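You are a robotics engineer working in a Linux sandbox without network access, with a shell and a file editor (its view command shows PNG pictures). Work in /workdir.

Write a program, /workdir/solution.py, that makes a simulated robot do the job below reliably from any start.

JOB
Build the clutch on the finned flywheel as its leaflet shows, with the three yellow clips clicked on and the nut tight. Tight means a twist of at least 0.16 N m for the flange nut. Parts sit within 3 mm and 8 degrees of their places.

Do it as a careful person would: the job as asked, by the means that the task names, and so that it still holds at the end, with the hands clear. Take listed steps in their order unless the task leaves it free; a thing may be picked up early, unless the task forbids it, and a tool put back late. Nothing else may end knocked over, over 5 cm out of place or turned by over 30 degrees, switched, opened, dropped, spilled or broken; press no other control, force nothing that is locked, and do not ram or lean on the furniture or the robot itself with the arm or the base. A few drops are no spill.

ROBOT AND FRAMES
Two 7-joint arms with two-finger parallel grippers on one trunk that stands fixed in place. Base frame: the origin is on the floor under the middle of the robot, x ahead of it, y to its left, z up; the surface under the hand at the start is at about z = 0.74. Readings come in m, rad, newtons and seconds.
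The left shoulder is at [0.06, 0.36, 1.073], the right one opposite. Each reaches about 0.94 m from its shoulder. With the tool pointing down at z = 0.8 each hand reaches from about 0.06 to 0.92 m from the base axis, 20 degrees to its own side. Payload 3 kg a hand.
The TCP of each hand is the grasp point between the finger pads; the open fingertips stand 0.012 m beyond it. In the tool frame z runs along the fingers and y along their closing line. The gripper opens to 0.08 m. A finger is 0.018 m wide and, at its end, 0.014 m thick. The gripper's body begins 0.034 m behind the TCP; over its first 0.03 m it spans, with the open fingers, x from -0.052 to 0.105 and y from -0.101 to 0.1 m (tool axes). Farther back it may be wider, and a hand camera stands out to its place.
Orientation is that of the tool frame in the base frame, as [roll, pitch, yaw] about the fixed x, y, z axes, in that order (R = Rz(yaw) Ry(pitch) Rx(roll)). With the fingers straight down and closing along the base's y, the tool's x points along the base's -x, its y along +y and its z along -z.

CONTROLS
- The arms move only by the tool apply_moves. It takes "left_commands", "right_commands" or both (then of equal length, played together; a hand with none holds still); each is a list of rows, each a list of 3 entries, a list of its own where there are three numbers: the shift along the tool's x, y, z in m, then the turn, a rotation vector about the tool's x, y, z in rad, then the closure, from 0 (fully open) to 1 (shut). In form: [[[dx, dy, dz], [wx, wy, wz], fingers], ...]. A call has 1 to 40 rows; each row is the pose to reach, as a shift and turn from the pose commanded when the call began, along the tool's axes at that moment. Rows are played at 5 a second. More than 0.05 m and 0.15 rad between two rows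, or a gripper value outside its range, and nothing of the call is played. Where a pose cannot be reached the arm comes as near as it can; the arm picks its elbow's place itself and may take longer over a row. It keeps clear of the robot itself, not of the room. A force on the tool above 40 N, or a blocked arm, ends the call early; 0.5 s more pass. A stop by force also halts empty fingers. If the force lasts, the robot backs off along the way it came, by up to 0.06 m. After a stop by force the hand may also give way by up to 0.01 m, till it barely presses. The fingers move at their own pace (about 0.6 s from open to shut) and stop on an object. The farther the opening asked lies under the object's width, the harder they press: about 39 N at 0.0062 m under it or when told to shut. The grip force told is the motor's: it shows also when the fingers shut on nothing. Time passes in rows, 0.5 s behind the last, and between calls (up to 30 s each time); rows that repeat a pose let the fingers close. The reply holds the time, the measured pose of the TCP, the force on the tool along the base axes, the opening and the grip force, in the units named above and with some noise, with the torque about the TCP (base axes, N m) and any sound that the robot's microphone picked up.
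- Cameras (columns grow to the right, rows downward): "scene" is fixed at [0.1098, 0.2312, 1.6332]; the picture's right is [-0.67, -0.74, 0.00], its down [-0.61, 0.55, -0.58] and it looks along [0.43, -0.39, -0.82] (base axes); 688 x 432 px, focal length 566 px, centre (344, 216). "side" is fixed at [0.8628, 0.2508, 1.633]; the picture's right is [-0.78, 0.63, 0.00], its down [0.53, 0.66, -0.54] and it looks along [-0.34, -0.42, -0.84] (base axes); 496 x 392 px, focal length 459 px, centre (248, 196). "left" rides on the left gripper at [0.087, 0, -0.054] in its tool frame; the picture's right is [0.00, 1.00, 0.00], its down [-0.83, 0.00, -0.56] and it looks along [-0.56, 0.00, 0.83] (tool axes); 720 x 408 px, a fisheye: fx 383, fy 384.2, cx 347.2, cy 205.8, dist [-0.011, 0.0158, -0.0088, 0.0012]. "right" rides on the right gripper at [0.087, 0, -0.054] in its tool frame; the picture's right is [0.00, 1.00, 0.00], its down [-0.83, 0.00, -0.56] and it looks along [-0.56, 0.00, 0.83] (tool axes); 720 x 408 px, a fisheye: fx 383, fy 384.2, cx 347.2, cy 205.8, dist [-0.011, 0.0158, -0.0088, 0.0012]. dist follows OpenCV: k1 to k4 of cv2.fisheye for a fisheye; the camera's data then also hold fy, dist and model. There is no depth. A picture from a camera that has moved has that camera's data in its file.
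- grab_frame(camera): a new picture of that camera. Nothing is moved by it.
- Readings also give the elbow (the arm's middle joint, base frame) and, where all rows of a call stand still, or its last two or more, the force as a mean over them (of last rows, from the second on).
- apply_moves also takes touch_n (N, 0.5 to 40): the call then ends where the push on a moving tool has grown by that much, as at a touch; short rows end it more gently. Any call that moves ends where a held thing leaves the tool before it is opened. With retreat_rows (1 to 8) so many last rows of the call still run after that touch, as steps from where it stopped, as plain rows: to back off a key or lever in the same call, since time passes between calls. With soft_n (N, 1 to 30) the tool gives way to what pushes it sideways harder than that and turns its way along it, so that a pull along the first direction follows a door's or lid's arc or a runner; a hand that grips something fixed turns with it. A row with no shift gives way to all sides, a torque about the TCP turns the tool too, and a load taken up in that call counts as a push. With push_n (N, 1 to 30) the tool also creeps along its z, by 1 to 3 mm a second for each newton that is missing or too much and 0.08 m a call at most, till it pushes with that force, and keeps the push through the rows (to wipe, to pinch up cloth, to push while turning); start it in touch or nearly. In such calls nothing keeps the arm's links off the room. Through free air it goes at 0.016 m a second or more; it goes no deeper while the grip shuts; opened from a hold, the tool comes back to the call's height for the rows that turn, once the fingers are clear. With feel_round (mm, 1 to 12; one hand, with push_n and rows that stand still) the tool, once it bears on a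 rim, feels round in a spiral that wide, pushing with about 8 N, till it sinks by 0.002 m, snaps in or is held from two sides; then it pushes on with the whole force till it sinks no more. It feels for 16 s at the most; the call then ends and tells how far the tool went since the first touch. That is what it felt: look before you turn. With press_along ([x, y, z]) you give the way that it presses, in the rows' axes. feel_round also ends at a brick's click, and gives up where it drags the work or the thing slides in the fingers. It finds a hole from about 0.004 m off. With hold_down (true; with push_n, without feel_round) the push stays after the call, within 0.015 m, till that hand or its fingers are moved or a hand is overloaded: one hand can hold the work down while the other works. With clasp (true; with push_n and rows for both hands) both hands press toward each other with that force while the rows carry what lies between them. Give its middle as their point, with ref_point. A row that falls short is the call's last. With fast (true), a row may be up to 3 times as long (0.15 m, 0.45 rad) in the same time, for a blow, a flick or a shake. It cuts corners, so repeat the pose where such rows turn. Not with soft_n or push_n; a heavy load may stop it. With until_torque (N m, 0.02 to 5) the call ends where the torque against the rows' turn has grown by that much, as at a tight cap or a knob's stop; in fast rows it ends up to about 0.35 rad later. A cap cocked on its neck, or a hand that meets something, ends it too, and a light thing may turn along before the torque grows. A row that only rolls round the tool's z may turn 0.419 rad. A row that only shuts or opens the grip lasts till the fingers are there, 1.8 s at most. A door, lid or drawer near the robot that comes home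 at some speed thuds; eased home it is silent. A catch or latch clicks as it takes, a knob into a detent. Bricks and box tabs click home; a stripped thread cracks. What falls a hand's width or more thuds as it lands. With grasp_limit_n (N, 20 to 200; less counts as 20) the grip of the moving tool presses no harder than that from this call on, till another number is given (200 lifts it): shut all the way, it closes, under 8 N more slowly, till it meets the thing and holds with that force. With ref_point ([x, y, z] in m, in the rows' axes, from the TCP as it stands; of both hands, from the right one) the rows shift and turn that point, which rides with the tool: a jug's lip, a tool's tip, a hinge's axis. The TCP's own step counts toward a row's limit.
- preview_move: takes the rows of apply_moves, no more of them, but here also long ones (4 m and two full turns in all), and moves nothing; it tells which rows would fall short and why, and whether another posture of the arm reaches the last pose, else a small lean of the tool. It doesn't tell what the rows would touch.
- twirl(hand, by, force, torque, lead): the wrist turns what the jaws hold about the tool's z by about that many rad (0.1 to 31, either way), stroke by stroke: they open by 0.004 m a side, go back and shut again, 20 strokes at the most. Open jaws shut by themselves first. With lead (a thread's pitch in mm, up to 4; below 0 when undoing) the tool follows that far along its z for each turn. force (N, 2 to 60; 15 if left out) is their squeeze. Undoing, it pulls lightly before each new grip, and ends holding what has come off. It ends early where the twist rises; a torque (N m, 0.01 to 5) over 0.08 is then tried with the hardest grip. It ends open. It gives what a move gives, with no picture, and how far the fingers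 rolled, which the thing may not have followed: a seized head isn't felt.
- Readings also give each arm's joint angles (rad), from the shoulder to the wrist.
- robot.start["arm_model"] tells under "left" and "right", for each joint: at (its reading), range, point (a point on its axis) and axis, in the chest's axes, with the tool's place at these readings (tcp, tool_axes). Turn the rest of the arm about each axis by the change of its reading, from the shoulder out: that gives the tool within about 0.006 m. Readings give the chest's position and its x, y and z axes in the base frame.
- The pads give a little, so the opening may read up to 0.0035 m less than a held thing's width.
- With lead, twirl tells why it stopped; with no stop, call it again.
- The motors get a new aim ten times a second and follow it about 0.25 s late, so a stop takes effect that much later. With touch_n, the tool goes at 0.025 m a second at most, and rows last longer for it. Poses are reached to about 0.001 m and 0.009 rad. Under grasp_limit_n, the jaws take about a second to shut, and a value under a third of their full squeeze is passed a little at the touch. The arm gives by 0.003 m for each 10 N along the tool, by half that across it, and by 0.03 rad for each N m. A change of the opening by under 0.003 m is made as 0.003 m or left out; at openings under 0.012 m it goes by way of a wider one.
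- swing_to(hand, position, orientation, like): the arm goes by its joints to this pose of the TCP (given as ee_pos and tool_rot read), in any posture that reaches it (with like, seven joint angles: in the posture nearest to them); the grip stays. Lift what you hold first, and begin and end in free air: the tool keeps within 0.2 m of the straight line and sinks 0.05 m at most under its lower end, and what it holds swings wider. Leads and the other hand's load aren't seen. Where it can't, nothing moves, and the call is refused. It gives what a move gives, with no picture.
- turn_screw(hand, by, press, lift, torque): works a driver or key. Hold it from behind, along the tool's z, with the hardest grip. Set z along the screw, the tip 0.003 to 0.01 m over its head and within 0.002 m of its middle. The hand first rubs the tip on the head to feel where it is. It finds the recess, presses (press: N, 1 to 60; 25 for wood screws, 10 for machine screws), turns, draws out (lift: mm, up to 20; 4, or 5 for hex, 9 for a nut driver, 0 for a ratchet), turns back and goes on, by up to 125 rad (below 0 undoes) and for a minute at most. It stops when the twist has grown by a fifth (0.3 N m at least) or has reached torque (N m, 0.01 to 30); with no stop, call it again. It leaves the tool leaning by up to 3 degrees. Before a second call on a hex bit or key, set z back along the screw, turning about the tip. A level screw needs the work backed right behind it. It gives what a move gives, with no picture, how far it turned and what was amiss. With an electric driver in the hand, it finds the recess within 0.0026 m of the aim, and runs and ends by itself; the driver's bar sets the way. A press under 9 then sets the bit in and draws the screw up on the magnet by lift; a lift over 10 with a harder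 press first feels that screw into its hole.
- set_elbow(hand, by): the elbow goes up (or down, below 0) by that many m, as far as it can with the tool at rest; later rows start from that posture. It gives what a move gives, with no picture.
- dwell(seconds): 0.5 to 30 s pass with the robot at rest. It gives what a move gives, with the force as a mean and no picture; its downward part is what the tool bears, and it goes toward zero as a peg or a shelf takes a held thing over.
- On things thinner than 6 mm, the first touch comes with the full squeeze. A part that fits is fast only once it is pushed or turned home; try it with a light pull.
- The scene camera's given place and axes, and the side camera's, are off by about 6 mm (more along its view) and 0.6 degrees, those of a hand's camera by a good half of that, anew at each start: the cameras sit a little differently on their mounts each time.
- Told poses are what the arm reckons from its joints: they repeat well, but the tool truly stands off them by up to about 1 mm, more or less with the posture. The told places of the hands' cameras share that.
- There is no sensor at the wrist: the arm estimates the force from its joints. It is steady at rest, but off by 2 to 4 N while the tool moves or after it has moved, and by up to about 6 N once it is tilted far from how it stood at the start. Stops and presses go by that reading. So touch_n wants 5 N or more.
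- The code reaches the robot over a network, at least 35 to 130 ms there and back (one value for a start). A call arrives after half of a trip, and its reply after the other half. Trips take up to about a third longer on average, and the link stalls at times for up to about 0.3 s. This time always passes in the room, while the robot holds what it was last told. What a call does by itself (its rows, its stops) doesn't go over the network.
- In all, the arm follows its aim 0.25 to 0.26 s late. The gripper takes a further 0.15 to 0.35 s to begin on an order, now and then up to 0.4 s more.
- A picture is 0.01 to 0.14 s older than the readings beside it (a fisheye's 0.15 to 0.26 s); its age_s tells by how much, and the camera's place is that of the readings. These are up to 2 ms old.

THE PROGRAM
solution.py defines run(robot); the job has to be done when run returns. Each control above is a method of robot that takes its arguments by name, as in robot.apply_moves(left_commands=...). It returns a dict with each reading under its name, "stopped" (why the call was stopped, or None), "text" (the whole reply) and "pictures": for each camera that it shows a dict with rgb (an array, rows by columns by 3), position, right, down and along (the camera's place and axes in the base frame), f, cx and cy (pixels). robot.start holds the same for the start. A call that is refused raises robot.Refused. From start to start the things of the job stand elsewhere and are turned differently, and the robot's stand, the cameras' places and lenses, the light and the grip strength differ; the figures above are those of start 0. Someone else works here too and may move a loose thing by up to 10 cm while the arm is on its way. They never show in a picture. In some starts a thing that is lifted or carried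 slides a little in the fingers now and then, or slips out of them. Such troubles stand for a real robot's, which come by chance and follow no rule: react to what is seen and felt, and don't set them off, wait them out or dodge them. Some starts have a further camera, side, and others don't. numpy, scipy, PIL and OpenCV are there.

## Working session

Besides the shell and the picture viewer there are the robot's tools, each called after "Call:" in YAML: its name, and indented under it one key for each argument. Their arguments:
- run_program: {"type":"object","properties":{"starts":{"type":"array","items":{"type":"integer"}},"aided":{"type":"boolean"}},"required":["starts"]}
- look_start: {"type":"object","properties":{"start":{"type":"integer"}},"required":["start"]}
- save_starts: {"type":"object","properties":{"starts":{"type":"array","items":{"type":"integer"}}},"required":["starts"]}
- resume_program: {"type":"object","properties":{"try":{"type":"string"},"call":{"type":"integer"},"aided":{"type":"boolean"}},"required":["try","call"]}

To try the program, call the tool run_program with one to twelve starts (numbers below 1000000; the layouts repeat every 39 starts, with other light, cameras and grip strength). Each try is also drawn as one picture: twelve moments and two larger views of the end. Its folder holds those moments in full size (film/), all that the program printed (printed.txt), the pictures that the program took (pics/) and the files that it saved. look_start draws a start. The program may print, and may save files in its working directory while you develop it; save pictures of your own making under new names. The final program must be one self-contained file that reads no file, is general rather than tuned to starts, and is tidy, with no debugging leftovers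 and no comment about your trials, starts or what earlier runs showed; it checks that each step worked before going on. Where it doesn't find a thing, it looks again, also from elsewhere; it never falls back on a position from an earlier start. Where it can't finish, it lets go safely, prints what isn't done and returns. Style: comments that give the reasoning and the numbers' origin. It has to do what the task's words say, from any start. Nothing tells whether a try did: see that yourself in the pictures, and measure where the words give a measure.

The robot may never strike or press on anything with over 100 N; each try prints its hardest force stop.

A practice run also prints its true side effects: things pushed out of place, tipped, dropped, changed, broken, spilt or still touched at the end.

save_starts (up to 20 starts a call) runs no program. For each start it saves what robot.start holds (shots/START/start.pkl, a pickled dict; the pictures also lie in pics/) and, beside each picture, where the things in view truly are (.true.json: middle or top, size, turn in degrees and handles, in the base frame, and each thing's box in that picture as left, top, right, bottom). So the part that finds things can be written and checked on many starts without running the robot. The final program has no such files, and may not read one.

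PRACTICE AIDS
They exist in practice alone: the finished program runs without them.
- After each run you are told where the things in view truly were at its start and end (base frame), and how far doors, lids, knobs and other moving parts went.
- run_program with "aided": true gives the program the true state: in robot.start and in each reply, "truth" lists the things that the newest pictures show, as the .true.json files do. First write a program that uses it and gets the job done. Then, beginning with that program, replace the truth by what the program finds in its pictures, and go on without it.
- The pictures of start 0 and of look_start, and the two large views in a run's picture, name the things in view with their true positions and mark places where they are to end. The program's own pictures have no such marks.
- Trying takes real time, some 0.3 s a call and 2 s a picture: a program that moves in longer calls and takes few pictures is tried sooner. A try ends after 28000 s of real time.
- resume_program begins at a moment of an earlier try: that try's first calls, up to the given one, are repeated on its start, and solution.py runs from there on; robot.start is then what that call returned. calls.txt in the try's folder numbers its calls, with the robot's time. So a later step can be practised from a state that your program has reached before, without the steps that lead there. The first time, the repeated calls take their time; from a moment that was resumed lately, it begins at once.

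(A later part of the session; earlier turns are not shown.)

```bash
cd /workdir && cat src/40_hand.py src/50_bench.py
```

```text
# ---------------------------------------------------------------------------
# The arms
# ---------------------------------------------------------------------------

STILL = ((0, 0, 0), (0, 0, 0))
REACH = 0.695           # shoulder to wrist; the arm is straight at 0.72


class Hand:
    def __init__(self, robot, side):
        self.robot, self.side = robot, side
        self.out = 1 if side == "left" else -1          # the way along y to its own side
        start = robot.start
        self.model = {k: np.array(v) for k, v in start["arm_model"][side].items()}
        self.chest = Pose(start["chest position"], np.array(start["chest axes"]).T)
        self.shoulder = self.chest(self.model["point"][0])
        self.snaps = 0          # how often a snap was heard while this hand worked
        self.read(start)
        self.told_mount = self.mount = self.pose.inverse() @ camera_pose(start["pictures"][side])
        self.yaw, self.lean = bearing(self.pose.axes[:, 1]) - np.pi / 2, 0.0
        self.closure = float(np.clip(1 - self.opening / WIDE, 0, 1))
        self.wood = None        # the table's colour to this hand's camera
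        self.load = None

    def read(self, reply):
        mine = lambda name: np.array(reply[f"{self.side}_{name}"], float)
        self.pose = Pose(mine("ee_pos"), Rotation.from_euler("xyz", mine("tool_rot")).as_matrix())
        self.opening, self.squeeze = float(mine("opening")), float(mine("grasp_force"))
        self.force, self.torque = mine("contact_force"), mine("torque")
        self.joints, self.elbow = mine("joint angles"), mine("elbow")
        self.stopped = reply["stopped"]
        self.snaps += any(line.startswith("heard") and "snap" in line for line in reply["text"].splitlines())

    @property
    def pos(self):
        return self.pose.pos

    def look(self):
        """A picture is up to 0.26 s old, so the arm first rests for longer than that."""
        self.read(self.robot.dwell(seconds=0.5))
        return View(self, self.robot.grab_frame(camera=self.side)["pictures"][self.side])

    def play(self, rows, **options):
        rows = [[[float(v) for v in shift], [float(v) for v in turn], self.closure] for shift, turn in rows]
        self.read(self.robot.apply_moves(**{f"{self.side}_commands": rows}, **options))

    def follow(self, stances, **options):
        """Pass through these stances (position, yaw, lean), one in each row. False if it was stopped."""
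        for batch in (stances[i:i + 40] for i in range(0, len(stances), 40)):
            start = self.pose
            # What the tool stands off its nominal attitude is taken out on the way.
            slack = Rotation.from_matrix(tool_axes(self.yaw, self.lean).T @ start.axes).as_rotvec()
            turns = [start.axes.T @ tool_axes(yaw, lean) @ spin(left * slack)
                     for (_, yaw, lean), left in zip(batch, np.linspace(1, 0, len(batch) + 1)[1:])]
            self.play([((stance[0] - start.pos) @ start.axes, Rotation.from_matrix(turn).as_rotvec())
                       for stance, turn in zip(batch, turns)], **options)
            _, self.yaw, self.lean = batch[-1]
            if self.stopped:
                self.take_attitude()
                return False
        return True

    def shares(self, length, yaw, lean, pace):
        """For each row of a move, the share of it that is then done. It eases in and out."""
        slack = Rotation.from_matrix(tool_axes(self.yaw, self.lean).T @ self.pose.axes).magnitude()
        angle = abs(yaw - self.yaw) + abs(lean - self.lean) + slack
        shares = np.linspace(0, 1, 1 + int(np.ceil(max(1, length / pace, angle / 0.11))))
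        return shares - 0.3 * np.sin(TURN * shares) / TURN

    def move(self, pos, yaw=None, lean=None, pace=0.02, **options):
        """Go straight to a stance; pace is the mean length of a row. False if it was stopped."""
        start = self.pos, self.yaw, self.lean
        end = pos, self.yaw if yaw is None else yaw, self.lean if lean is None else lean
        return self.follow([[a + share * (b - a) for a, b in zip(start, end)]
                            for share in self.shares(np.linalg.norm(pos - self.pos), *end[1:], pace)[1:]], **options)

    def roll(self, angle, sink=0.0, step=0.35, wait=0, **options):
        """Turn the upright tool clockwise, as seen from above, and go down by sink meanwhile."""
        shares = np.linspace(0, 1, int(np.ceil(abs(angle) / step)) + 1)[1:]
        self.play([STILL] * wait + [((0, 0, s * sink), (0, 0, s * angle)) for s in shares], **options)
        self.take_attitude()

    def take_attitude(self):
        """Take yaw and lean from the readings; a lean within the arm's accuracy counts as none."""
        ahead = bearing(self.pose.axes[:, 1]) - np.pi / 2
        self.yaw = self.wound(ahead, self.pos)
        self.lean = np.round(np.arcsin(self.pose.axes[:, 2] @ heading(ahead)) / 0.05) * 0.05

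    def chain(self, joints):
        """The tool's pose at these joint angles, and each joint's axis and a point on it."""
        frame, axes, points = self.chest, [], []
        for turn, axis, point in zip(joints - self.model["at"], self.model["axis"], self.model["point"]):
            axes.append(frame.axes @ axis)
            points.append(frame(point))
            frame = frame @ Pose(point, spin(turn * axis)) @ Pose(-point)
        return frame @ Pose(self.model["tcp"], self.model["tool_axes"].T), np.array(axes), np.array(points)

    def posture(self, pos, yaw, lean):
        """Joint angles for this stance with the upper arm untwisted, which keeps the elbow on top."""
        ahead = bearing(pos - self.shoulder)
        joints = np.array([-self.out * ahead, 0.4, 0, 2.0, 0, 0.75, -self.out * (ahead - yaw)])
        for _ in range(10):
            tool, axes, points = self.chain(joints)
            miss = np.r_[pos - tool.pos, Rotation.from_matrix(tool_axes(yaw, lean) @ tool.axes.T).as_rotvec()]
            effect = np.c_[np.cross(axes, tool.pos - points), axes].T * (1, 1, 0, 1, 1, 1, 1)
            joints += np.clip(np.linalg.lstsq(effect, miss, rcond=0.01)[0], -0.4, 0.4)
        return np.clip(joints, *self.model["range"].T)

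    def swing(self, pos, yaw, lean):
        """Go by the joints. Over many straight moves the elbow would wander, and a wall stands close beside it."""
        try:
            self.read(self.robot.swing_to(
                hand=self.side, position=pos.tolist(), like=self.posture(pos, yaw, lean).tolist(),
                orientation=Rotation.from_matrix(tool_axes(yaw, lean)).as_euler("xyz").tolist()))
        except self.robot.Refused:
            self.move(pos, yaw, lean)
        self.take_attitude()

    def settle(self, pos):
        """Take out the last half millimetre that friction in the joints leaves."""
        for _ in range(2):
            if apart(pos, self.pos) > 0.4 * MM:
                self.move(self.pos + 0.7 * (pos - self.pos))

    def press(self, force, rows, **options):
        self.play([STILL] * rows, push_n=force, **options)

    def ease(self):
        """Take a push off again: the arm gives 0.3 mm for each newton."""
        self.play([((0, 0, -0.3 * MM * max(self.force[2], 0)), STILL[1])] * 2)

    def set_jaws(self, opening, **options):
        self.closure = float(np.clip(1 - opening / WIDE, 0, 1))
        self.play([STILL] * 3, **options)

    def mid_yaw(self, pos):
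        """The yaw at which the last joint is in the middle of its range."""
        return bearing(pos - self.shoulder) + self.out * self.model["range"][6].mean()

    def wound(self, yaw, pos):
        """The yaw, give or take whole turns, that lies nearest to that."""
        return self.mid_yaw(pos) + wrap(yaw - self.mid_yaw(pos))

    def yaw_range(self, pos):
        """The yaws that keep the last joint 0.2 rad off its stops."""
        half = np.ptp(self.model["range"][6]) / 2 - 0.2
        return self.mid_yaw(pos) - half, self.mid_yaw(pos) + half

    def reaches(self, pos, yaw, lean):
        """A slow but full test, for steep leans, at which the wrist's joints come to their stops."""
        return np.linalg.norm(self.chain(self.posture(pos, yaw, lean))[0].pos - pos) < 2 * MM

    def wrist(self, tool):
        """The wrist's centre lies 0.21 m behind the TCP and 0.088 m aside, toward the shoulder."""
        back = tool((0, 0, -0.21))
        aside = (self.shoulder - back) @ tool.axes * (1, 1, 0)
        return back + 0.088 * tool.axes @ aside / np.linalg.norm(aside)

    def stretch(self, pos, yaw, lean=0.0):
        """How far the wrist is from the shoulder; without end if the yaw is out of range."""
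        low, high = self.yaw_range(pos)
        if not low <= yaw <= high:
            return np.inf
        return np.linalg.norm(self.wrist(Pose(pos, tool_axes(yaw, lean))) - self.shoulder)

    def room(self, points, tool, opening):
        """How near the hand and wrist come to any of these points, 30 mm counting as ample."""
        points = points[np.linalg.norm(points - tool((0, 0, -0.15)), axis=1) < 0.25]
        p = tool.inverse()(points) / MM
        p[:, 1] = abs(p[:, 1])
        half = opening / 2 / MM
        boxes = [((-9, 0, -6), (9, half + 14, 12)),          # fingers and what they close over
                 ((-11, 0, -34), (11, half + 27, -6)),       # their roots
                 ((-52, 0, -110), (40, 101, -34)),           # body
                 ((40, 0, -64), (105, 35, -34)),             # camera
                 ((40, 0, -110), (125, 35, -64))]
        gaps = [np.linalg.norm(np.maximum(np.maximum(low - p, p - high), 0), axis=1) for low, high in boxes]
        gaps.append(np.hypot(np.maximum(np.hypot(p[:, 0], p[:, 1]) - 65, 0), np.maximum(p[:, 2] + 110, 0)))
        gaps.append(np.linalg.norm(points - self.wrist(tool), axis=1) / MM - 90)
        return np.min(gaps, initial=30) * MM


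# ---------------------------------------------------------------------------
# What stands where
# ---------------------------------------------------------------------------

TABLE = 0.74            # about; measured more closely at the flywheel
CELL = 5 * MM
TALL = 0.45             # height given to a wall: above the wrist at any work pose
KIT = {DRUM: 1, BUSH: 1, SHOE: 3, NUT: 1, CLIP: 3, SHIM: 3}


class Part:
    def __init__(self, shape, pose):
        self.shape, self.pose = shape, pose

    @property
    def middle(self):
        return self.pose(self.shape.middle)

    @property
    def yaw(self):
        return self.pose.yaw if self.shape.period and not self.fallen else 0.0

    @property
    def fallen(self):
        return self.pose.tilt > UPRIGHT

    def rims(self):
        return np.vstack(corners(self.shape, self.pose))

    def hide_in(self, view):
        for points in corners(self.shape, self.pose):
            view.cover(points)


def on_table(shape):
    """The doubt in the pose of a part whose height is known."""
    return spread(3, 0.1, 0, 0.05 * bool(shape.period))


def share_coloured(view, points, colour):
    """The share of these points that the picture shows in this colour; hidden ones count half."""
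    pixels = view.project(points)
    return view.tinted(pixels, colour).sum() / ((len(points) + view.shows(pixels).sum()) / 2)


def coloured(view, shape, pose):
    return share_coloured(view, pose(shape.skin), shape.colour) > 0.45


def find(views, shape, level):
    """The likeliest poses of a part in pictures from on high, best first."""
    seen = []
    for view in views:
        # From 0.3 m up, the picture is sharp enough within 0.19 m of this point.
        ahead = view.camera.pos + 0.13 * heading(bearing(view.camera.axes[:, 2]))
        for score, pose in search(view, shape, np.append(ahead[:2], level), 0.19, max(MM, shape.radius / 30)):
            pose = fit([view], shape, pose, spread(2, turn=0.05), (3, 2, 2))
            # The leaflet shows the same parts, but not with wood all round them.
            around = arc(shape.radius / MM + 8, 0)[:, :3] + pose(shape.middle)
            if coloured(view, shape, pose) and share_coloured(view, around, WOOD) > 0.2:
                seen.append((score * match([view], shape, pose), pose))
    poses = []
    for merit, pose in sorted(seen, key=lambda s: -s[0]):
        if merit > 0.33 and all(apart(pose(shape.middle), p(shape.middle)) > max(shape.radius, 0.014) for p in poses):
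            poses.append(pose)
    return poses


def stand_clip(views, place):
    """The pose of a clip that stands here on one of its ends. Its outline is the same either way; the bore tells."""
    bore = moved(arc(4.1, CLIP_TOP), Pose(place))
    if np.mean([~np.isnan(view.misses(bore, 3)[0]) for view in views]) > 0.6:
        return Pose(place + CLIP_TOP * MM * UP, spin((np.pi, 0, 0)))
    return Pose(place)


def odd_spots(views, centre, half, cell, known):
    """Places where something of a part's size, but none of the known parts, hides the wood; nearest first."""
    offsets = np.arange(-half, half, cell)
    grid = centre + np.stack(np.meshgrid(offsets, offsets, 4 * MM), axis=-1)[:, :, 0]
    shown = wood = 0
    for view in views:
        pixels = view.project(grid)
        shown, wood = shown + view.shows(pixels), wood + view.tinted(pixels, WOOD)
    odd = (shown > 1) & (wood == 0)
    for part in known:
        odd &= np.linalg.norm((grid - part.middle)[..., :2], axis=2) > part.shape.radius * (part.shape is not RACK)
    labels, count = ndimage.label(odd)
    patches = [grid[labels == i + 1] for i in range(count)]
    # A shim on its edge hides 25 square mm, the drum 5300.
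    spots = [patch.mean(axis=0) - 4 * MM * UP for patch in patches if 15 < len(patch) * (cell / MM) ** 2 < 8000]
    return sorted(spots, key=lambda spot: apart(spot, centre))


def find_any_way(views, shape, spot):
    """The pose of a part that lies at this spot, whichever way up, and how well it fits."""
    tilts = (0, 0.5, 1.0, 1.5) if shape is SHIM else (0, 0.6, 1.57, 1.85, np.pi, -1.57)
    poses = []
    for tilt in tilts:
        for yaw in np.arange(24 if shape.period or 0 < tilt < np.pi else 1) * TURN / 24:
            # The shoe is tilted about its length; for the other parts one axis is as good as another.
            part = Part(shape, Pose(axes=spin(yaw * UP) @ spin(tilt * heading(SHOE_TURN + np.pi / 2))))
            low, high = part.rims().min(axis=0), part.rims().max(axis=0)
            start = Pose(spot - (low + high * (1, 1, 0)) / (2, 2, 1), part.pose.axes)
            poses.append(fit(views, shape, start, spread(4, 1.5, 0.12, 0.15), (14, 9, 5, 3, 2)))
    pose = max(poses, key=lambda p: evidence(views, shape, p))
    inside = np.vstack([0.75 * rims + 0.25 * rims.mean(axis=0) for rims in corners(shape, pose)])
    merit = match(views, shape, pose) * any(share_coloured(view, inside, shape.colour) > 0.4 for view in views)
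    foot = np.append(pose(shape.middle + shape.height / 2 * UP)[:2], spot[2])
    if shape is CLIP and abs(pose.axes[2, 2]) > 0.95:
        return stand_clip(views, foot), merit
    if pose.tilt < UPRIGHT and abs(pose.pos[2] - spot[2]) < 2 * MM:
        pose = Pose.flat(foot, pose.yaw * bool(shape.period)) @ Pose(-shape.middle)
    return pose, merit


def find_rack(views, near):
    """Wood on wood shows faintly, and one side of a rib passes for the other; so all places along it are tried."""
    starts = [fit(views, RACK, pose, on_table(RACK))
              for view in views for _, pose in search(view, RACK, near, 0.075, 0.7 * MM, 2)]
    poses = sorted((start @ Pose((x * MM, 0, 0)) for start in starts for x in range(-58, 59, 2)),
                   key=lambda p: -match(views, RACK, p))[:8]
    pose = max((fit(views, RACK, p, on_table(RACK)) for p in poses), key=lambda p: match(views, RACK, p), default=None)
    if pose is None or match(views, RACK, pose) < 0.35:
        raise Trouble("the shims' rack is not to be seen")
    return Part(RACK, pose)


class Bench:
    """The table with the kit on it, and whatever else stands in the hands' way."""

    def __init__(self):
        self.level = TABLE
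        self.flywheel, self.rack, self.loose = None, None, []
        self.seated = []                    # (shape, pose on the flywheel)
        self.pending = None                 # the same for a part that is not yet known to be home
        self.spots = []                     # places where something unknown lies
        self.ghosts = []                    # (shape, place) where a closer look showed no such part
        self.top = None                     # the table top, less what stands on it and is not of the kit
        self.mishaps = []                   # (hand, position, yaw) of grips that failed
        self.fixtures = np.zeros((0, 3))    # points on the walls, the leaflet and other people's things
        self.bare = np.zeros((0, 3))        # points well inside the table top

    def parts(self):
        return [part for part in [self.flywheel, self.rack] + self.loose if part]

    def obstacles(self, *but):
        return np.vstack([self.fixtures] + [part.rims() for part in self.parts() if part not in but])

    def count_seated(self, shape):
        return sum(s is shape for s, _ in self.seated)

    def missing(self, shape):
        return self.count_seated(shape) + sum(part.shape is shape for part in self.loose) < KIT[shape]

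    def on_top(self, point):
        return self.top is None or self.top.query(point[:2])[0] < 6 * MM

    def note(self, seated=None, pending=None):
        self.seated += [seated] * bool(seated)
        self.pending = pending
        self.flywheel.shape = assembly(self.seated, pending)

    def add(self, part):
        """Take in a part that was so far mapped as something unknown."""
        self.loose.append(part)
        self.spots = [spot for spot in self.spots if apart(spot, part.middle) > part.shape.radius + 0.01]
        near = spatial.KDTree(part.rims()[:, :2]).query(self.fixtures[:, :2])[0] < 0.025
        self.fixtures = self.fixtures[~near | (self.fixtures[:, 2] > self.level + 0.07)]

    def racked(self, part):
        return part.shape is SHIM and (abs(self.rack.pose.inverse()(part.middle)[:2]) < (0.062, 0.014)).all()

    def off_rib(self, point):
        """How far along the rack a point lies from the middle of the nearest rib, in mm."""
        return min((self.rack.pose.inverse()(point)[0] / MM - rib for rib in RIBS), key=abs)

    def find_rest(self, views, shim):
        """How a shim lies: flat on the table, the rack or a rib, or leaning on a rib at 35 degrees."""
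        poses = []
        for height, tilt in ((0, 0), (RACK_TOP, 0), (RIB_TOP, 0), (10.5, 0.6), (10.5, -0.6)):
            centre = np.append(shim.middle[:2], self.level + height * MM)
            for _, pose in search(views[0], SHIM, centre, 0.015, 0.4 * MM, 2):
                pose = Pose(pose.pos, spin(tilt * self.rack.pose.axes[:, 1]))
                poses.append(fit(views, SHIM, pose, spread(3, 0.5, 0.1 * bool(tilt))))
                poses[-1].pos[2] = centre[2]
        return max(poses, key=lambda p: match(views, SHIM, fit(views, SHIM, p, spread(1, 1))), default=shim.pose)

    def find_flywheel(self, views):
        places = [pose.pos for pose in find(views, DISC, self.level) if self.on_top(pose.pos)][:2]
        if self.count_seated(BUSH):
            # The drum hides much of the flywheel, and is then the better mark.
            places += [pose.pos - DRUM_SEAT * MM * UP for pose in find(views, DRUM, self.level + DRUM_SEAT * MM)[:1]]
        if not places:
            raise Trouble("the flywheel is not to be seen")

        def nearest(place):
            return sorted(views, key=lambda view: apart(view.tool.pos, place))[:3]

        place = max(places, key=lambda p: sum(match([view], DISC, fit([view], DISC, Pose(p), spread(1)))
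                                              for view in nearest(p)))
        whole = assembly(self.seated, self.pending)
        return Part(whole, turn_to_match(nearest(place), whole, Pose(place)))

    def take_in(self, views):
        """Find all parts anew. Each is then left out of the pictures, lest a hole in it pass for a small part."""
        self.flywheel, self.loose = self.find_flywheel(views), []
        for view in views:
            self.flywheel.hide_in(view)
        for shape in filter(self.missing, KIT):
            # A shim lies up to 15 mm above the table; it is sought at a height in between.
            for pose in find(views, shape, self.level + 11 * MM * (shape is SHIM)):
                part = Part(shape, pose)
                ghost = any(s is shape and apart(place, part.middle) < 0.008 for s, place in self.ghosts)
                if self.missing(shape) and self.on_top(part.middle) and not ghost:
                    self.loose.append(part)
                    for view in views:
                        part.hide_in(view)
        spots = odd_spots(views, np.array([0.65, -0.08, self.level]), 0.42, 2.5 * MM, self.parts())
        self.spots = list(filter(self.on_top, spots))
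        self.map_out(views)

    def map_out(self, views):
        """Map the heights: a point in the air is free if some picture shows the table behind it."""
        grid = np.stack(np.meshgrid(np.arange(0.25, 1.15, CELL), np.arange(-0.8, 0.65, CELL), self.level,
                                    indexing="ij"), axis=-1)[:, :, 0]
        height = np.full(grid.shape[:2], TALL)
        for view in views:
            wood = abs(view.chroma @ (1, 1j) / view.hand.wood - WOOD[0]) < WOOD[1]
            wood = cv2.erode(wood.astype(np.uint8) & view.clear, np.ones((3, 3), np.uint8))
            for rise in np.arange(0, 0.13, 0.01):
                free = view.sample(wood, view.project(grid + rise * UP), cv2.INTER_NEAREST) > 0
                height[free] = np.minimum(height[free], rise)
        for part in self.parts():
            height[np.linalg.norm((grid - part.middle)[..., :2], axis=2) < part.shape.radius + 0.02] = 0
        height[(height < 0.015) & (ndimage.grey_opening(height, 3) == 0)] = 0       # specks in the grain
        patches = ndimage.label(ndimage.binary_opening(height == 0, np.ones((5, 5))))[0]
        top = patches == np.bincount(patches[patches > 0]).argmax()
        height[:, ~top.any(axis=0)] = TALL
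        for j in np.flatnonzero(top.any(axis=0)):
            first, last = np.flatnonzero(top[:, j])[[0, -1]]
            # On the robot's side the table just ends. On the far side the leaflet leans back at 61 degrees.
            height[:first, j] = 0
            height[last:, j] = np.minimum(1.8 * (grid[last:, j, 0] - grid[last, j, 0]), TALL)
        foot = ndimage.minimum_filter(height, 3)
        self.fixtures = np.vstack([(grid + (height - drop)[..., None] * UP)[(height - drop > foot) & (height > 0)]
                                   for drop in np.arange(0, TALL, 0.015)])
        self.bare = grid[::2, ::2][ndimage.binary_erosion(top, iterations=10)[::2, ::2]]
        if self.top is None and not any(map(self.missing, KIT)):
            self.top = spatial.KDTree(grid[top][:, :2])
```

```bash
cd /workdir && cat src/60_plan.py
```

```text
# ---------------------------------------------------------------------------
# Choosing grips and places
# ---------------------------------------------------------------------------

ALL_ROUND = np.arange(24) * TURN / 24
# Leaning gains reach, or room at a wall. Beyond 0.3 rad the camera would meet the table.
LEANS = (0.0, 0.15, -0.15, 0.3, -0.3, -0.45, -0.6)
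# With the fingertips 2 mm over the table, the camera stays 5 mm clear of it at the one and the body at the other.
LEAN_RANGE = (-0.82, 0.4)

# A shoe is held end to end, from its pivot boss to the far corner of its lining:
# only there do the fingers fit in between its neighbours on the flywheel.
SHOE_GRIP = (20.6, 17.05, 5.5)

SEATS = {
    SHIM: [Pose(np.append(p, DISC_TOP) * MM) for p in PIVOTS],
    SHOE: [Pose.flat((DISC_TOP + SHIM_THICK) * MM * UP, a) for a in THIRDS],
    CLIP: [Pose(np.append(p, 33.8) * MM) for p in PIVOTS],
    BUSH: [Pose(COLLAR_TOP * MM * UP)],
    DRUM: [Pose(DRUM_SEAT * MM * UP)],
    NUT: [Pose(62 * MM * UP)],
}


class Hold:
    """A way to hold a part, in its own frame and in mm.

    point    where the middle between the fingertips goes
    turns    the tool's yaws that it allows
    feel     the fingertips first touch what the part lies on
    final    the part can go onto the flywheel when held so
    rights   the change of the tool's lean that would bring a fallen part upright
    """

    def __init__(self, point, turns, opening, width, feel=False, final=True, cost=0, rights=0.0):
        self.point, self.opening, self.width = np.array(point) * MM, opening * MM, width * MM
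        self.turns, self.feel, self.final, self.cost, self.rights = turns, feel, final, cost, rights


def fallen_holds(bench, part):
    """The jaws close along a level line across the part, so that a change of lean rolls it toward upright."""
    shape, axis = part.shape, part.pose.axes[:, 2]
    centre, width = {SHIM: ((0, 0, 0.8), 16.8), SHOE: (SHOE_GRIP, 51.5), CLIP: ((0, 0, 4.3), 13.7),
                     BUSH: ((0, 0, 10), 27.7), DRUM: ((0, 0, 33), 34), NUT: ((0, 0, 4), 26.9)}[shape]

    def point(centre):
        there = part.pose(np.array(centre) * MM)
        return (np.append(there[:2], max(there[2] - 7 * MM, bench.level + 1.5 * MM)) - part.pose.pos) / MM

    if shape is SHOE:
        yaws = bearing(part.pose.axes @ heading(SHOE_TURN + np.pi / 2)) + np.array([0.5, -0.5]) * np.pi
    else:
        yaws = ALL_ROUND if part.pose.tilt > 2.9 else bearing(axis) + np.array([0, np.pi])
    # A part on its head is always rolled away from the camera. The last quarter of the way it falls by itself.
    ways = [Hold(point(centre), [yaw], width + 10, width, final=False,
                 rights=0.72 * (wrap(np.arctan2(axis @ heading(yaw), axis[2]) + 0.25) - 0.25)) for yaw in yaws]
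    if abs(axis[2]) < 0.4:
        # Failing that, it is held by its faces and moved to where there is more room.
        length = shape.height / MM
        ways.append(Hold(point(shape.middle / MM + length / 2 * UP), bearing(axis) + np.array([0.5, -0.5]) * np.pi,
                         length + 14, length, final=False, cost=25))
    return ways


def rack_holds(bench, shim):
    ends, off, flat = bench.rack.yaw + np.array([0, np.pi]), bench.off_rib(shim.middle), shim.pose.tilt < 0.1
    if flat and abs(off) < 7:
        # It overhangs its rib, so the fingertips can go below it if they close along the rack.
        return [Hold((0, 0, -2), ends + np.pi / 2, 24, 16.8), Hold((0, 0, 0), ends, 22, 16.8, feel=True, cost=2)]
    # Between the ribs the jaws close across the rack, 1.5 mm clear of the nearest rib.
    shift = np.sign(off) * max(15.5 - abs(off), 0) * heading(bench.rack.yaw)
    return [Hold(shift - 2 * (not flat) * UP, ends, 22, 16.8, feel=flat, final=flat)]


def holds(bench, part):
    """The heights keep the gripper's body, 46 mm above the fingertips, off the stud once a part is seated."""
    if part is bench.flywheel:
        if bench.count_seated(BUSH):
            return [Hold((0, 0, 63), ALL_ROUND, 24, 8)]
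        return [Hold((0, 0, 44), ALL_ROUND, 26, 11.8)]
    if bench.racked(part):
        return rack_holds(bench, part)
    if part.fallen:
        return fallen_holds(bench, part)
    return {
        SHIM: [Hold((0, 0, 0), ALL_ROUND, 24, 16.8, feel=True)],
        SHOE: [Hold(SHOE_GRIP, SHOE_TURN + np.array([0, np.pi]), 60, 51.5),
               Hold(26.4 * heading(0.8) + 4 * UP, 0.8 + np.array([1, -1]) * np.pi / 2, 34, 21.8, final=False)],
        CLIP: [Hold((0, 0, 2.5), ALL_ROUND, 24, 13.7)],
        BUSH: [Hold((0, 0, 18), ALL_ROUND, 36, 21.5)],
        # The drum would swivel between the pads when pushed; fingertips on its web keep it level.
        DRUM: [Hold((0, 0, DRUM_WEB), ALL_ROUND, 44, 34, feel=True)],
        NUT: [Hold((0, 0, 5), np.pi / 2 + np.arange(6) * TURN / 6, 34, 19)],
    }[part.shape]


def effort(hand, obstacles, pos, yaw, lean, opening):
    """How ill a pose suits the hand; without end if it is out of reach or leaves under 3 mm of room."""
    stretch = hand.stretch(pos, yaw, lean)
    if stretch > REACH:
        return np.inf
    room = hand.room(obstacles, Pose(pos, tool_axes(yaw, lean)), opening)
    if room < 3 * MM:
        return np.inf
    return (3 * (1 - room / 0.03) ** 2 + 4 * abs(lean) + 30 * max(stretch - 0.67, 0)
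            + 0.1 * abs(yaw - bearing(pos - hand.shoulder)))


class Grip:
    """A hold as one hand takes it."""

    def __init__(self, hand, hold, turn, lean, aside):
        self.hand, self.hold, self.turn, self.lean = hand, hold, turn, lean
        self.aside = aside              # how far from the middle of the pads the part is taken
        self.last_lean = np.clip(lean + hold.rights, *LEAN_RANGE)      # the lean at which it is put down

    def stance(self, part):
        """Position, yaw and lean of the tool."""
        tips = Pose.flat(part.pose.pos, part.yaw)(self.hold.point)
        yaw = self.hand.wound(part.yaw + self.turn, tips)
        # A leaning finger takes the part 4 mm from its low corner, which stays at the hold's height.
        # A part that is to be rolled is taken nearer the middle, as the other corner will be the low one.
        inset = (8 if self.hold.rights else 4) * MM
        pad = ((9 * MM - inset) * np.sign(self.lean) + self.aside, 0, TIP)
        return tips + inset * abs(np.sin(self.lean)) * UP - tool_axes(yaw, self.lean) @ pad, yaw, self.lean


def grips(bench, part, hands, leans, without=None):
    """All grips that are possible where the part lies, as (effort, grip), best first."""
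    racked = bench.racked(part)
    obstacles = bench.obstacles(part, without, bench.rack if racked else None)
    # A part that is narrower than a finger and touches something else can only be taken by the pads' edge.
    asides = (0, 5.5 * MM, -5.5 * MM) if part.shape in (SHIM, CLIP) and not racked else (0,)
    if part.fallen and not racked and len(leans) > 1:
        leans = (*leans, LEAN_RANGE[1])
    tries = [Grip(hand, hold, turn, lean, aside) for hand in hands for hold in holds(bench, part)
             for turn in hold.turns for lean in leans for aside in (asides[:1] if lean else asides)]
    rated = []
    for grip in tries:
        pos, yaw, lean = grip.stance(part)
        failed = sum(hand is grip.hand and apart(pos, p) < 0.02 and abs(yaw - y) < 0.6 for hand, p, y in bench.mishaps)
        cost = grip.hold.cost + 2 * failed + 2.5 * bool(grip.aside)
        if grip.hold.rights:
            cost += 25 * abs(lean + grip.hold.rights - grip.last_lean) + 5 * abs(grip.last_lean)
        rated.append((cost + effort(grip.hand, obstacles, pos, yaw, lean, grip.hold.opening), grip))
    return sorted((pair for pair in rated if pair[0] < np.inf), key=lambda pair: pair[0])


def viewpoints(bench, hand, place):
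    """Up to three stances from which the hand's camera sees a place, each from another side."""
    tries = [(place + 0.11 * UP - back * heading(yaw), hand.wound(yaw, place), lean)
             for yaw in ALL_ROUND for back, lean in ((0, 0.0), (-0.03, -0.3), (0.07, 0.3))]
    rated = [(effort(hand, bench.fixtures, *stance, WIDE), stance) for stance in tries]
    stances = []
    for cost, stance in sorted(rated, key=lambda pair: pair[0]):
        if cost < np.inf and all(abs(wrap(stance[1] - other[1])) > 1.2 for other in stances):
            stances.append(stance)
    return sorted(stances[:3], key=lambda stance: stance[1])


def in_the_way(bench, part, hands):
    """The neighbour that keeps the hands from a part, if there is one."""
    if not grips(bench, part, hands, LEANS):
        for other in sorted([bench.flywheel] + bench.loose, key=lambda p: apart(p.middle, part.middle))[1:4]:
            if grips(bench, part, hands, LEANS, other):
                return other


def seat_yaw(bench, shape, seat, grip):
    """The best yaw of the tool over a seat, as (effort, yaw)."""
    hand, target = grip.hand, bench.flywheel.pose @ seat
    if shape is SHOE:
        # With the camera outside the ring of pins, the shaft hides nothing.
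        tries = [(0.3 * (grip.turn == SHOE_TURN), target.yaw + grip.turn)]
    elif shape in (SHIM, CLIP):
        inward = bearing(bench.flywheel.middle - target.pos)
        tries = [(abs(off), inward + off) for off in (0, 0.3, -0.3, 0.6, -0.6)]
    elif shape is NUT:
        tries = [(0, hand.mid_yaw(target.pos) + STROKE / 2)]
    else:
        tries = [(0, bearing(target.pos - hand.shoulder))]
    tries = [(cost, hand.wound(yaw, target.pos)) for cost, yaw in tries]
    return min((cost if hand.stretch(target.pos + 0.045 * UP, yaw) < np.inf else np.inf, yaw) for cost, yaw in tries)


def straight_on(bench, part, hand):
    """The best (grip, seat) with which this hand takes the part right onto the flywheel, or None."""
    taken = [seat for shape, seat in bench.seated if shape is part.shape]
    free = [seat for seat in SEATS[part.shape]
            if not any(apart(seat(part.shape.middle), other(part.shape.middle)) < 0.01 for other in taken)]
    plans = [(cost + seat_yaw(bench, part.shape, seat, grip)[0], grip, seat)
             for cost, grip in grips(bench, part, [hand], [0.0]) if grip.hold.final for seat in free]
    best = min(plans, key=lambda plan: plan[0], default=[np.inf])
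    return best[1:] if best[0] < np.inf else None


def low_way(bench, hand, pos, yaw, lean):
    """Stances that take the hand's load to above pos, 10 mm over what is in the way; None if there is no room.

    The way leads round the flywheel. A part that slips then falls a short way, and beside the work.
    """
    load, shape = hand.load, hand.load.part.shape
    track = np.linspace(hand.pos, pos, 400) * (1, 1, 0)
    if load.part is not bench.flywheel:
        off = track - bench.flywheel.middle * (1, 1, 0)
        radii = np.linalg.norm(off, axis=1)
        track += off * np.maximum(min(radii[0], radii[-1], beside_flywheel(shape)) / radii - 1, 0)[:, None]
    lengths = np.append(0, np.cumsum(np.linalg.norm(np.diff(track, axis=0), axis=1)))
    shares = hand.shares(lengths[-1], yaw, lean, 0.02)
    points = np.array([np.interp(shares * lengths[-1], lengths, column) for column in track.T]).T
    stances = list(zip(points, hand.yaw + shares * (yaw - hand.yaw), hand.lean + shares * (lean - hand.lean)))
    obstacles = bench.obstacles(load.part)
    enough = min([8 * MM] + [hand.room(bench.fixtures, tool, hand.opening) - MM
                             for tool in (hand.pose, Pose(pos, tool_axes(yaw, lean)))])
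    for point, *attitude in stances:
        axes = tool_axes(*attitude)
        near = np.linalg.norm((obstacles - point - axes @ load.held(shape.middle))[:, :2], axis=1) < shape.radius + 0.015
        point[2] = obstacles[near, 2].max(initial=bench.level) + 0.01 + load.hang(attitude[1])
        while hand.room(obstacles, Pose(point, axes), hand.opening) < enough and point[2] < bench.level + 0.2:
            point[2] += 5 * MM
        if point[2] >= bench.level + 0.2 or hand.stretch(point, *attitude) > REACH + 5 * MM or enough < 2 * MM:
            return None
    # Each row also clears what its neighbours have to. There is no dip on the way, and no climb of over 15 mm a row.
    heights = ndimage.maximum_filter1d(points[:, 2], 3)
    heights = np.minimum(np.maximum.accumulate(heights), np.maximum.accumulate(heights[::-1])[::-1])
    heights[[0, -1]] = np.maximum(heights[[0, -1]], (hand.pos[2], pos[2]))
    rows = np.arange(len(heights))
    points[:, 2] = (heights - 0.015 * abs(rows - rows[:, None])).max(axis=1)
    return stances


def beside_flywheel(shape):
    """The distance from the flywheel's middle at which a part would fall 10 mm clear of it."""
    return DISC.radius + shape.radius + 0.01


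def can_work(bench, hand, place):
    """Whether the hand can stand upright over any pin, turned any way, with the flywheel at this place."""
    pos = place + 0.042 * UP
    return (hand.stretch(pos, hand.mid_yaw(pos)) < REACH - 0.035
            and all(hand.room(bench.fixtures, Pose(pos - RING * MM * heading(yaw), tool_axes(yaw)), WIDE) > 8 * MM
                    for yaw in ALL_ROUND[::2]))


def free_places(bench, part, near):
    """Places on the bare table for this part, those with room all round and near the given point first."""
    others = bench.obstacles(part)
    room = spatial.KDTree(others[:, :2]).query(bench.bare[:, :2])[0] - part.shape.radius
    ample = 0.025 if part is bench.flywheel else 0.045
    cost = np.linalg.norm((bench.bare - near)[:, :2], axis=1) + 8 * np.maximum(ample - room, 0)
    return [np.append(bench.bare[i, :2], bench.level) for i in np.argsort(cost) if room[i] > 0.012]
```

```bash
cd /workdir && sed -n 1,360p src/70_job.py
```

```text
# ---------------------------------------------------------------------------
# Handling
# ---------------------------------------------------------------------------

class Load:
    """A part in the fingers; held is its pose in the tool frame."""

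    def __init__(self, part, grip, held):
        self.part, self.grip, self.held, self.width = part, grip, held, grip.hand.opening

    def hang(self, lean):
        """How far the part, the fingertips, or (with 3 mm to spare) the gripper's body reach below the TCP."""
        points = np.vstack([Part(self.part.shape, self.held).rims(), box((-9, 9), (0,), (12,)), box((-55,), (0,), (-32,))])
        return -(points @ tool_axes(0.0, lean)[2]).min()

    def tcp_for(self, place, yaw, lean=0.0, point=(0, 0, 0)):
        """Where the TCP has to be for this point of the part to be at that place."""
        return place - tool_axes(yaw, lean) @ self.held(point)


def back_to(height, pos, yaw, lean):
    """The point at this height on the tool's axis."""
    axis = tool_axes(yaw, lean)[:, 2]
    return pos + axis * (height - pos[2]) / axis[2]


class Handler:
    """Looks for parts, takes them, carries them and puts them down."""

    def __init__(self, robot):
        self.hands = [Hand(robot, side) for side in ("left", "right")]
        self.bench = Bench()
        self.attempt = None         # the grip that is being tried, as in Bench.mishaps
        self.last_held = np.array([0.6, 0.0, TABLE])      # where a hand last had a part

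    def free_height(self, hand):
        """The TCP's height at which the fingers and their load pass 12 mm over the stud."""
        return self.bench.level + (STUD_TOP + 12) * MM + (hand.load.hang(hand.lean) if hand.load else TIP)

    def go(self, hand, pos, yaw=None, lean=None, **options):
        # After a push the hand stands off the pose that it was sent to, which a second move takes out.
        if hand.move(pos, yaw, lean, **options) and np.linalg.norm(hand.pos - pos) > 3 * MM:
            hand.move(pos, **options)
        self.check(hand, pos)

    def check(self, hand, pos):
        self.check_load(hand)
        if hand.stopped or np.linalg.norm(hand.pos - pos) > 6 * MM:
            raise Trouble(f"the {hand.side} hand did not get where it was sent")

    def check_load(self, hand):
        if hand.load:
            self.last_held = hand.pos
        if hand.load and hand.opening < hand.load.width - 3.5 * MM:
            name, hand.load = hand.load.part.shape.name, None
            raise Trouble(f"the {name} has left the fingers")

    def rise(self, hand, height=None):
        height = height or self.free_height(hand)
        if hand.pos[2] < height - 3 * MM:
            self.go(hand, back_to(height, hand.pos, hand.yaw, hand.lean))

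    def route(self, hand, end):
        """Stances that lead to this one. Where turning on the way would be tight, the hand turns upright on the spot."""
        hub = np.append(hand.shoulder[:2] + (0.45, -0.2 * hand.out), max(hand.pos[2], end[0][2]))
        routes = [[end]] + [[(at, np.clip(yaw, *hand.yaw_range(at)), 0.0) for yaw in (hand.yaw, end[1])] + [end]
                            for at in (hand.pos, end[0], hub)]

        def room(tool):
            return min(hand.room(self.bench.fixtures, tool, hand.opening), tool.pos[2] - self.free_height(hand) + 0.025)

        def least_room(route):
            postures = [hand.joints] + [hand.posture(*stance) for stance in route]
            return (min(room(hand.chain(joints)[0]) for leg in zip(postures, postures[1:])
                        for joints in np.linspace(*leg, 2 + int(abs(leg[1] - leg[0]).max() / 0.1)))
                    - max(hand.stretch(*stance) > REACH for stance in route))

        # No route has more room than its ends.
        enough = min(0.015, room(hand.pose) - 2 * MM, room(Pose(end[0], tool_axes(*end[1:]))) - 2 * MM)
        return next((route for route in routes if least_room(route) >= enough), None) or max(routes, key=least_room)

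    def travel(self, hand, pos, yaw, lean=0.0):
        """Go up, across and, if pos is lower than the free height, stop above it."""
        self.rise(hand)
        end = (back_to(max(self.free_height(hand), pos[2]), pos, yaw, lean), yaw, lean)
        for stance in self.route(hand, end):
            if np.linalg.norm(stance[0] - hand.pos) > 2 * MM or abs(stance[1] - hand.yaw) + abs(stance[2] - hand.lean) > 0.03:
                hand.swing(*stance)
                self.check(hand, stance[0])

    def carry(self, hand, pos, yaw, lean=0.0):
        """Take the load to above pos on the low way. False, with no move made, if there is none."""
        way = low_way(self.bench, hand, pos, yaw, lean)
        if way:
            if way[0][0][2] > hand.pos[2] + 2 * MM:
                self.go(hand, way[0][0], pace=0.012)
            hand.follow(way[1:])
            self.check(hand, way[-1][0])
        return bool(way)

    def park(self, hand):
        pos = np.array([0.38, 0.36 * hand.out, self.bench.level + 0.31])
        if np.linalg.norm(hand.pos - pos) > 0.02:
            self.travel(hand, pos, 0.0)

    def use(self, hand):
        for other in self.hands:
            if other is not hand:
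                self.park(other)

    def survey(self):
        """Picture the whole table from 0.25 m up, in three rows, and find everything anew."""
        views = []
        for hand, rows in zip(self.hands, ((0.17,), (-0.35, -0.09))):
            self.use(hand)
            hand.set_jaws(WIDE)
            mine, xs = [], [0.37, 0.51, 0.64, 0.77]
            for y in rows:
                for x in xs:
                    self.travel(hand, np.array([x, y, self.bench.level + 0.25]), 0.0)
                    mine.append(hand.look())
                xs.reverse()
            if hand.wood is None:
                find_pads(hand, mine[0])
                hand.wood = np.median(np.vstack([view.chroma[view.clear > 0] for view in mine]), axis=0) @ (1, 1j)
            views += mine
        self.bench.take_in(views)

    def look_at_shims(self):
        """Picture the shims closely from two sides, which tells how each lies. The rack is found by them."""
        bench = self.bench
        shims = sorted((part for part in bench.loose if part.shape is SHIM), key=lambda part: part.middle[1])
        while shims:
            centre = np.append(shims[len(shims) // 2].middle[:2], bench.level)
            hand = min(self.hands, key=lambda h: apart(h.shoulder, centre) - 0.1 * (h.side == "right"))
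            self.use(hand)
            yaw, views = bearing(centre - hand.shoulder), []
            for aside in (0.035, -0.035):
                self.travel(hand, centre + 0.13 * UP + aside * heading(yaw + np.pi / 2), yaw)
                views.append(hand.look())
            bench.rack = bench.rack or find_rack(views, centre)
            for shim in [shim for shim in shims if apart(shim.middle, centre) < 0.075]:
                shims.remove(shim)
                shim.pose = bench.find_rest(views, shim)

    def locate(self, view, part, least=0.5):
        """Measure an upright part that should be within 15 mm of where it was seen last. False if it is not there."""
        shape, starts = part.shape, [part.pose]
        for _, pose in search(view, shape, part.middle, 0.015, max(0.4 * MM, shape.radius / 70), 2):
            if part is self.bench.flywheel:
                pose = turn_to_match([view], shape, pose)
            elif shape.period:
                pose = Pose.flat(pose.pos, part.yaw + wrap(pose.yaw - part.yaw, shape.period))
            starts.append(pose if shape.period else Pose(pose.pos, part.pose.axes))
        pose = max((fit([view], shape, start, on_table(shape)) for start in starts), key=lambda p: match([view], shape, p))
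        # Glare can wash a colour out, so a very good match is believed without it.
        if match([view], shape, pose) < (least if coloured(view, shape, pose) else 0.85):
            return False
        part.pose = stand_clip([view], pose.pos) if shape is CLIP else pose
        return True

    def locate_flywheel(self, view):
        if not self.locate(view, self.bench.flywheel):
            raise Trouble("the flywheel is not where it was")

    def study(self, part):
        """Picture the place of a part from three sides, and find it near there, whichever way up. False if it is not."""
        bench, shape = self.bench, part.shape
        place = np.append(part.middle[:2], bench.level)
        hand = max(self.hands, key=lambda h: len(viewpoints(bench, h, place)) - apart(h.shoulder, place))
        self.use(hand)
        hand.set_jaws(WIDE)
        views, others = [], [other for other in bench.parts() if other not in (part, bench.rack)]
        for stance in viewpoints(bench, hand, place):
            self.travel(hand, *stance)
            views.append(hand.look())
            for other in others:
                other.hide_in(views[-1])
        spots = odd_spots(views, place, 0.07, MM, others)[:2] or [place]
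        pose, merit = max((find_any_way(views, shape, spot) for spot in spots), key=lambda found: found[1])
        if merit > 0.6:
            part.pose = pose
        return merit > 0.6

    def find_fallen(self):
        """Study the places where something unknown lies, for as long as a part is missing."""
        bench = self.bench
        for shape in KIT:
            for spot in sorted(bench.spots, key=lambda spot: apart(spot, self.last_held))[:3]:
                part = Part(shape, Pose(spot - shape.middle))
                if bench.missing(shape) and self.study(part):
                    bench.add(part)

    def examine(self, part, grip):
        """Hover over a part as for this grip, and measure it and its neighbours."""
        hand = grip.hand
        if part.fallen and not self.bench.racked(part):
            return          # it has just been studied
        self.use(hand)
        self.attempt = (hand, *grip.stance(part)[:2])
        self.travel(hand, *grip.stance(part))
        view = hand.look()
        for other in self.bench.loose:
            if other is not part and apart(other.middle, part.middle) < 0.09:
                pose = fit([view], other.shape, other.pose, on_table(other.shape), (10, 6, 3, 2))
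                if match([view], other.shape, pose) > 0.7:
                    other.pose = pose
        if part is self.bench.flywheel:
            self.locate_flywheel(view)
        # An upright part shows 80 % of its edges or more, a shoe on its back still 60 %.
        elif not self.locate(view, part, 0.7) and not self.study(part):
            self.bench.ghosts.append((part.shape, part.middle))
            raise Trouble(f"the {part.shape.name} is not where it was")

    def take(self, part, grip):
        """Grip a part, lift it by 15 mm and see how it sits."""
        hand, shape, hold = grip.hand, part.shape, grip.hold
        self.use(hand)
        hand.set_jaws(hold.opening)
        pos, yaw, lean = grip.stance(part)
        self.attempt = (hand, pos, yaw)
        if apart(back_to(hand.pos[2], pos, yaw, lean), hand.pos) > 0.01 or abs(yaw - hand.yaw) + abs(lean - hand.lean) > 0.1:
            self.travel(hand, pos, yaw, lean)
        # The last picture is taken with the fingertips still 12 mm or more above the part.
        low = max(part.rims()[:, 2].max() + 0.012 + TIP, pos[2] + 0.03)
        self.go(hand, back_to(low, pos, yaw, lean), yaw, lean)
        view = hand.look()
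        part.pose = fit([view], shape, part.pose, on_table(shape))
        if match([view], shape, part.pose) < 0.4:
            raise Trouble(f"the {shape.name} is not where it was")
        pos, yaw, lean = grip.stance(part)
        self.go(hand, back_to(low - 0.008, pos, yaw, lean), yaw, lean)
        if hold.feel:
            self.go(hand, back_to(pos[2] + 3 * MM, pos, yaw, lean), pace=0.004, touch_n=8)
            if hand.move(pos - 4 * MM * UP, pace=0.0006, touch_n=5):
                raise Trouble(f"the fingertips did not touch down beside the {shape.name}")
        else:
            self.go(hand, pos, pace=0.004, touch_n=8)
        hand.set_jaws(0.0)
        # The pads give by up to 3.5 mm. On a fallen part they may miss its flange, which is 8 mm wider than the rest.
        if not max(hold.width - (10 if part.fallen else 4) * MM, hold.width / 2) < hand.opening < hold.width + 3 * MM:
            raise Trouble(f"the jaws closed to {hand.opening / MM:.1f} mm on the {shape.name}")
        held = hand.pose.inverse() @ part.pose
        held.pos[1] -= (hand.pose.inverse()(Pose.flat(part.pose.pos, part.yaw)(hold.point)))[1]   # the jaws centre it
        hand.load, self.attempt = Load(part, grip, held), None
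        self.go(hand, back_to(hand.pos[2] + 0.015, hand.pos, hand.yaw, lean), pace=0.005)
        self.measure_load(hand, hand.look())

    def measure_load(self, hand, view):
        """See how the load sits. It may have slid along the pads, and swivelled between them."""
        load = hand.load
        shape, doubt = load.part.shape, spread(1, 1, 0.03, 0.05 * bool(load.part.shape.period))
        slides = [Pose((x * MM, 0, z * MM), spin((0, pitch, 0)))
                  for x in (-6, -3, 0, 3, 6) for z in (-3, 0, 3, 6) for pitch in (-0.2, 0, 0.2)]
        poses = [fit([view], shape, view.tool @ slide @ load.held, doubt) for slide in [Pose()] + slides]
        # Unless another pose fits clearly better, it sits as it did.
        pose = max(poses, key=lambda p: match([view], shape, p) + 0.12 * (p is poses[0]))
        load.held = view.tool.inverse() @ pose
        Part(shape, pose).hide_in(view)

    def put_down(self, hand, near, suits=lambda part: True):
        """Set the load on the bare table, at a place and turn that suit what is to follow."""
        load, lean = hand.load, hand.load.grip.last_lean
        part, shape = load.part, load.part.shape
        obstacles, opening, hang = self.bench.obstacles(part), load.grip.hold.opening, load.hang(lean)
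        for place in free_places(self.bench, part, near)[:1500:3]:
            tries = []
            for yaw in ALL_ROUND[::2]:
                yaw = hand.wound(yaw, place)
                pos = np.append(load.tcp_for(place, yaw, lean, shape.middle)[:2], place[2] + hang)
                tries.append((effort(hand, obstacles, pos, yaw, lean, opening), pos, yaw))
            for cost, pos, yaw in sorted(tries, key=lambda t: t[0])[:3]:
                turned = (Pose(pos, tool_axes(yaw, lean)) @ load.held).yaw if shape.period else 0.0
                part.pose = Pose.flat(place, turned) @ Pose(-shape.middle)
                if cost < np.inf and suits(part) and hand.reaches(pos, yaw, lean):
                    if not self.carry(hand, pos, yaw, lean):
                        self.travel(hand, pos, yaw, lean)
                        self.go(hand, back_to(pos[2] + 0.02, pos, yaw, lean), pace=0.015)
                    hand.move(pos - 0.5 * MM * UP, pace=0.003, touch_n=6)
                    self.check_load(hand)
                    self.release(hand, opening)
                    return
        raise Trouble(f"there is no free place for the {shape.name}")

    def release(self, hand, opening):
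        hand.set_jaws(opening)
        hand.load = None
        self.rise(hand)


# ---------------------------------------------------------------------------
# The job
# ---------------------------------------------------------------------------

STROKE = 4 * TURN / 6           # four flats of the nut, well within the last joint's range
LEAD = 1.25 * MM / TURN         # the M8 stud's thread, per rad
TIGHT = 0.16                    # N m, as asked
SLOPE = -0.9                    # the lean at which a loose part slides, even at a friction of 1
PATIENCE = 12                   # setbacks after which the job is given up


class Job(Handler):
    def __init__(self, robot):
        super().__init__(robot)
        self.worker, self.calibrated = None, []
        self.fetches = 0            # how often a part was moved since the last one was seated
        self.tipped = []            # the yaws toward which the flywheel has been tipped

    def build(self):
        """The leaflet's order: shims, shoes, clips, bush, drum, nut."""
        setbacks, ready = 0, False
        for shape, seats in SEATS.items():
            while self.bench.count_seated(shape) < len(seats):
                try:
                    if not ready:
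                        self.prepare()
                        ready = True
                    if self.bench.pending:
                        self.make_sure(*self.bench.pending)
                    else:
                        self.mount(shape)
                except Trouble as trouble:
                    setbacks += 1
                    print(f"Setback {setbacks}: {trouble}.")
                    if setbacks >= PATIENCE:
                        raise
                    self.bench.mishaps += [self.attempt] * bool(self.attempt)
                    self.let_go()
                    ready, self.attempt = False, None

    def let_go(self):
        """Put down what is held and draw the hands back."""
        for hand in self.hands:
            for _ in range(2):
                try:
                    if hand.load:
                        self.bench.note(pending=None)
                        self.put_down(hand, self.staging())
                except Trouble as trouble:
                    print(f"While putting down: {trouble}.")
            if hand.load:       # then it is set on whatever is below it
                hand.move(np.append(hand.pos[:2], self.bench.level + TIP), pace=0.005, touch_n=6)
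                hand.load = None
            if hand.closure == 1:
                hand.set_jaws(hand.opening + 8 * MM)
            if hand.pos[2] < self.free_height(hand) - 3 * MM:
                hand.move(back_to(self.free_height(hand), hand.pos, hand.yaw, hand.lean), pace=0.015)

    def staging(self):
        """A point between the flywheel and the robot's middle, near which parts are put down."""
        return (self.bench.flywheel.middle + (0.5, -0.1 if self.worker is self.hands[1] else 0.1, 0)) / 2

    def prepare(self):
        """Find everything, see that a hand can work all round the flywheel, and measure that closely."""
        bench = self.bench
        self.survey()
        self.look_at_shims()
        self.find_fallen()
```

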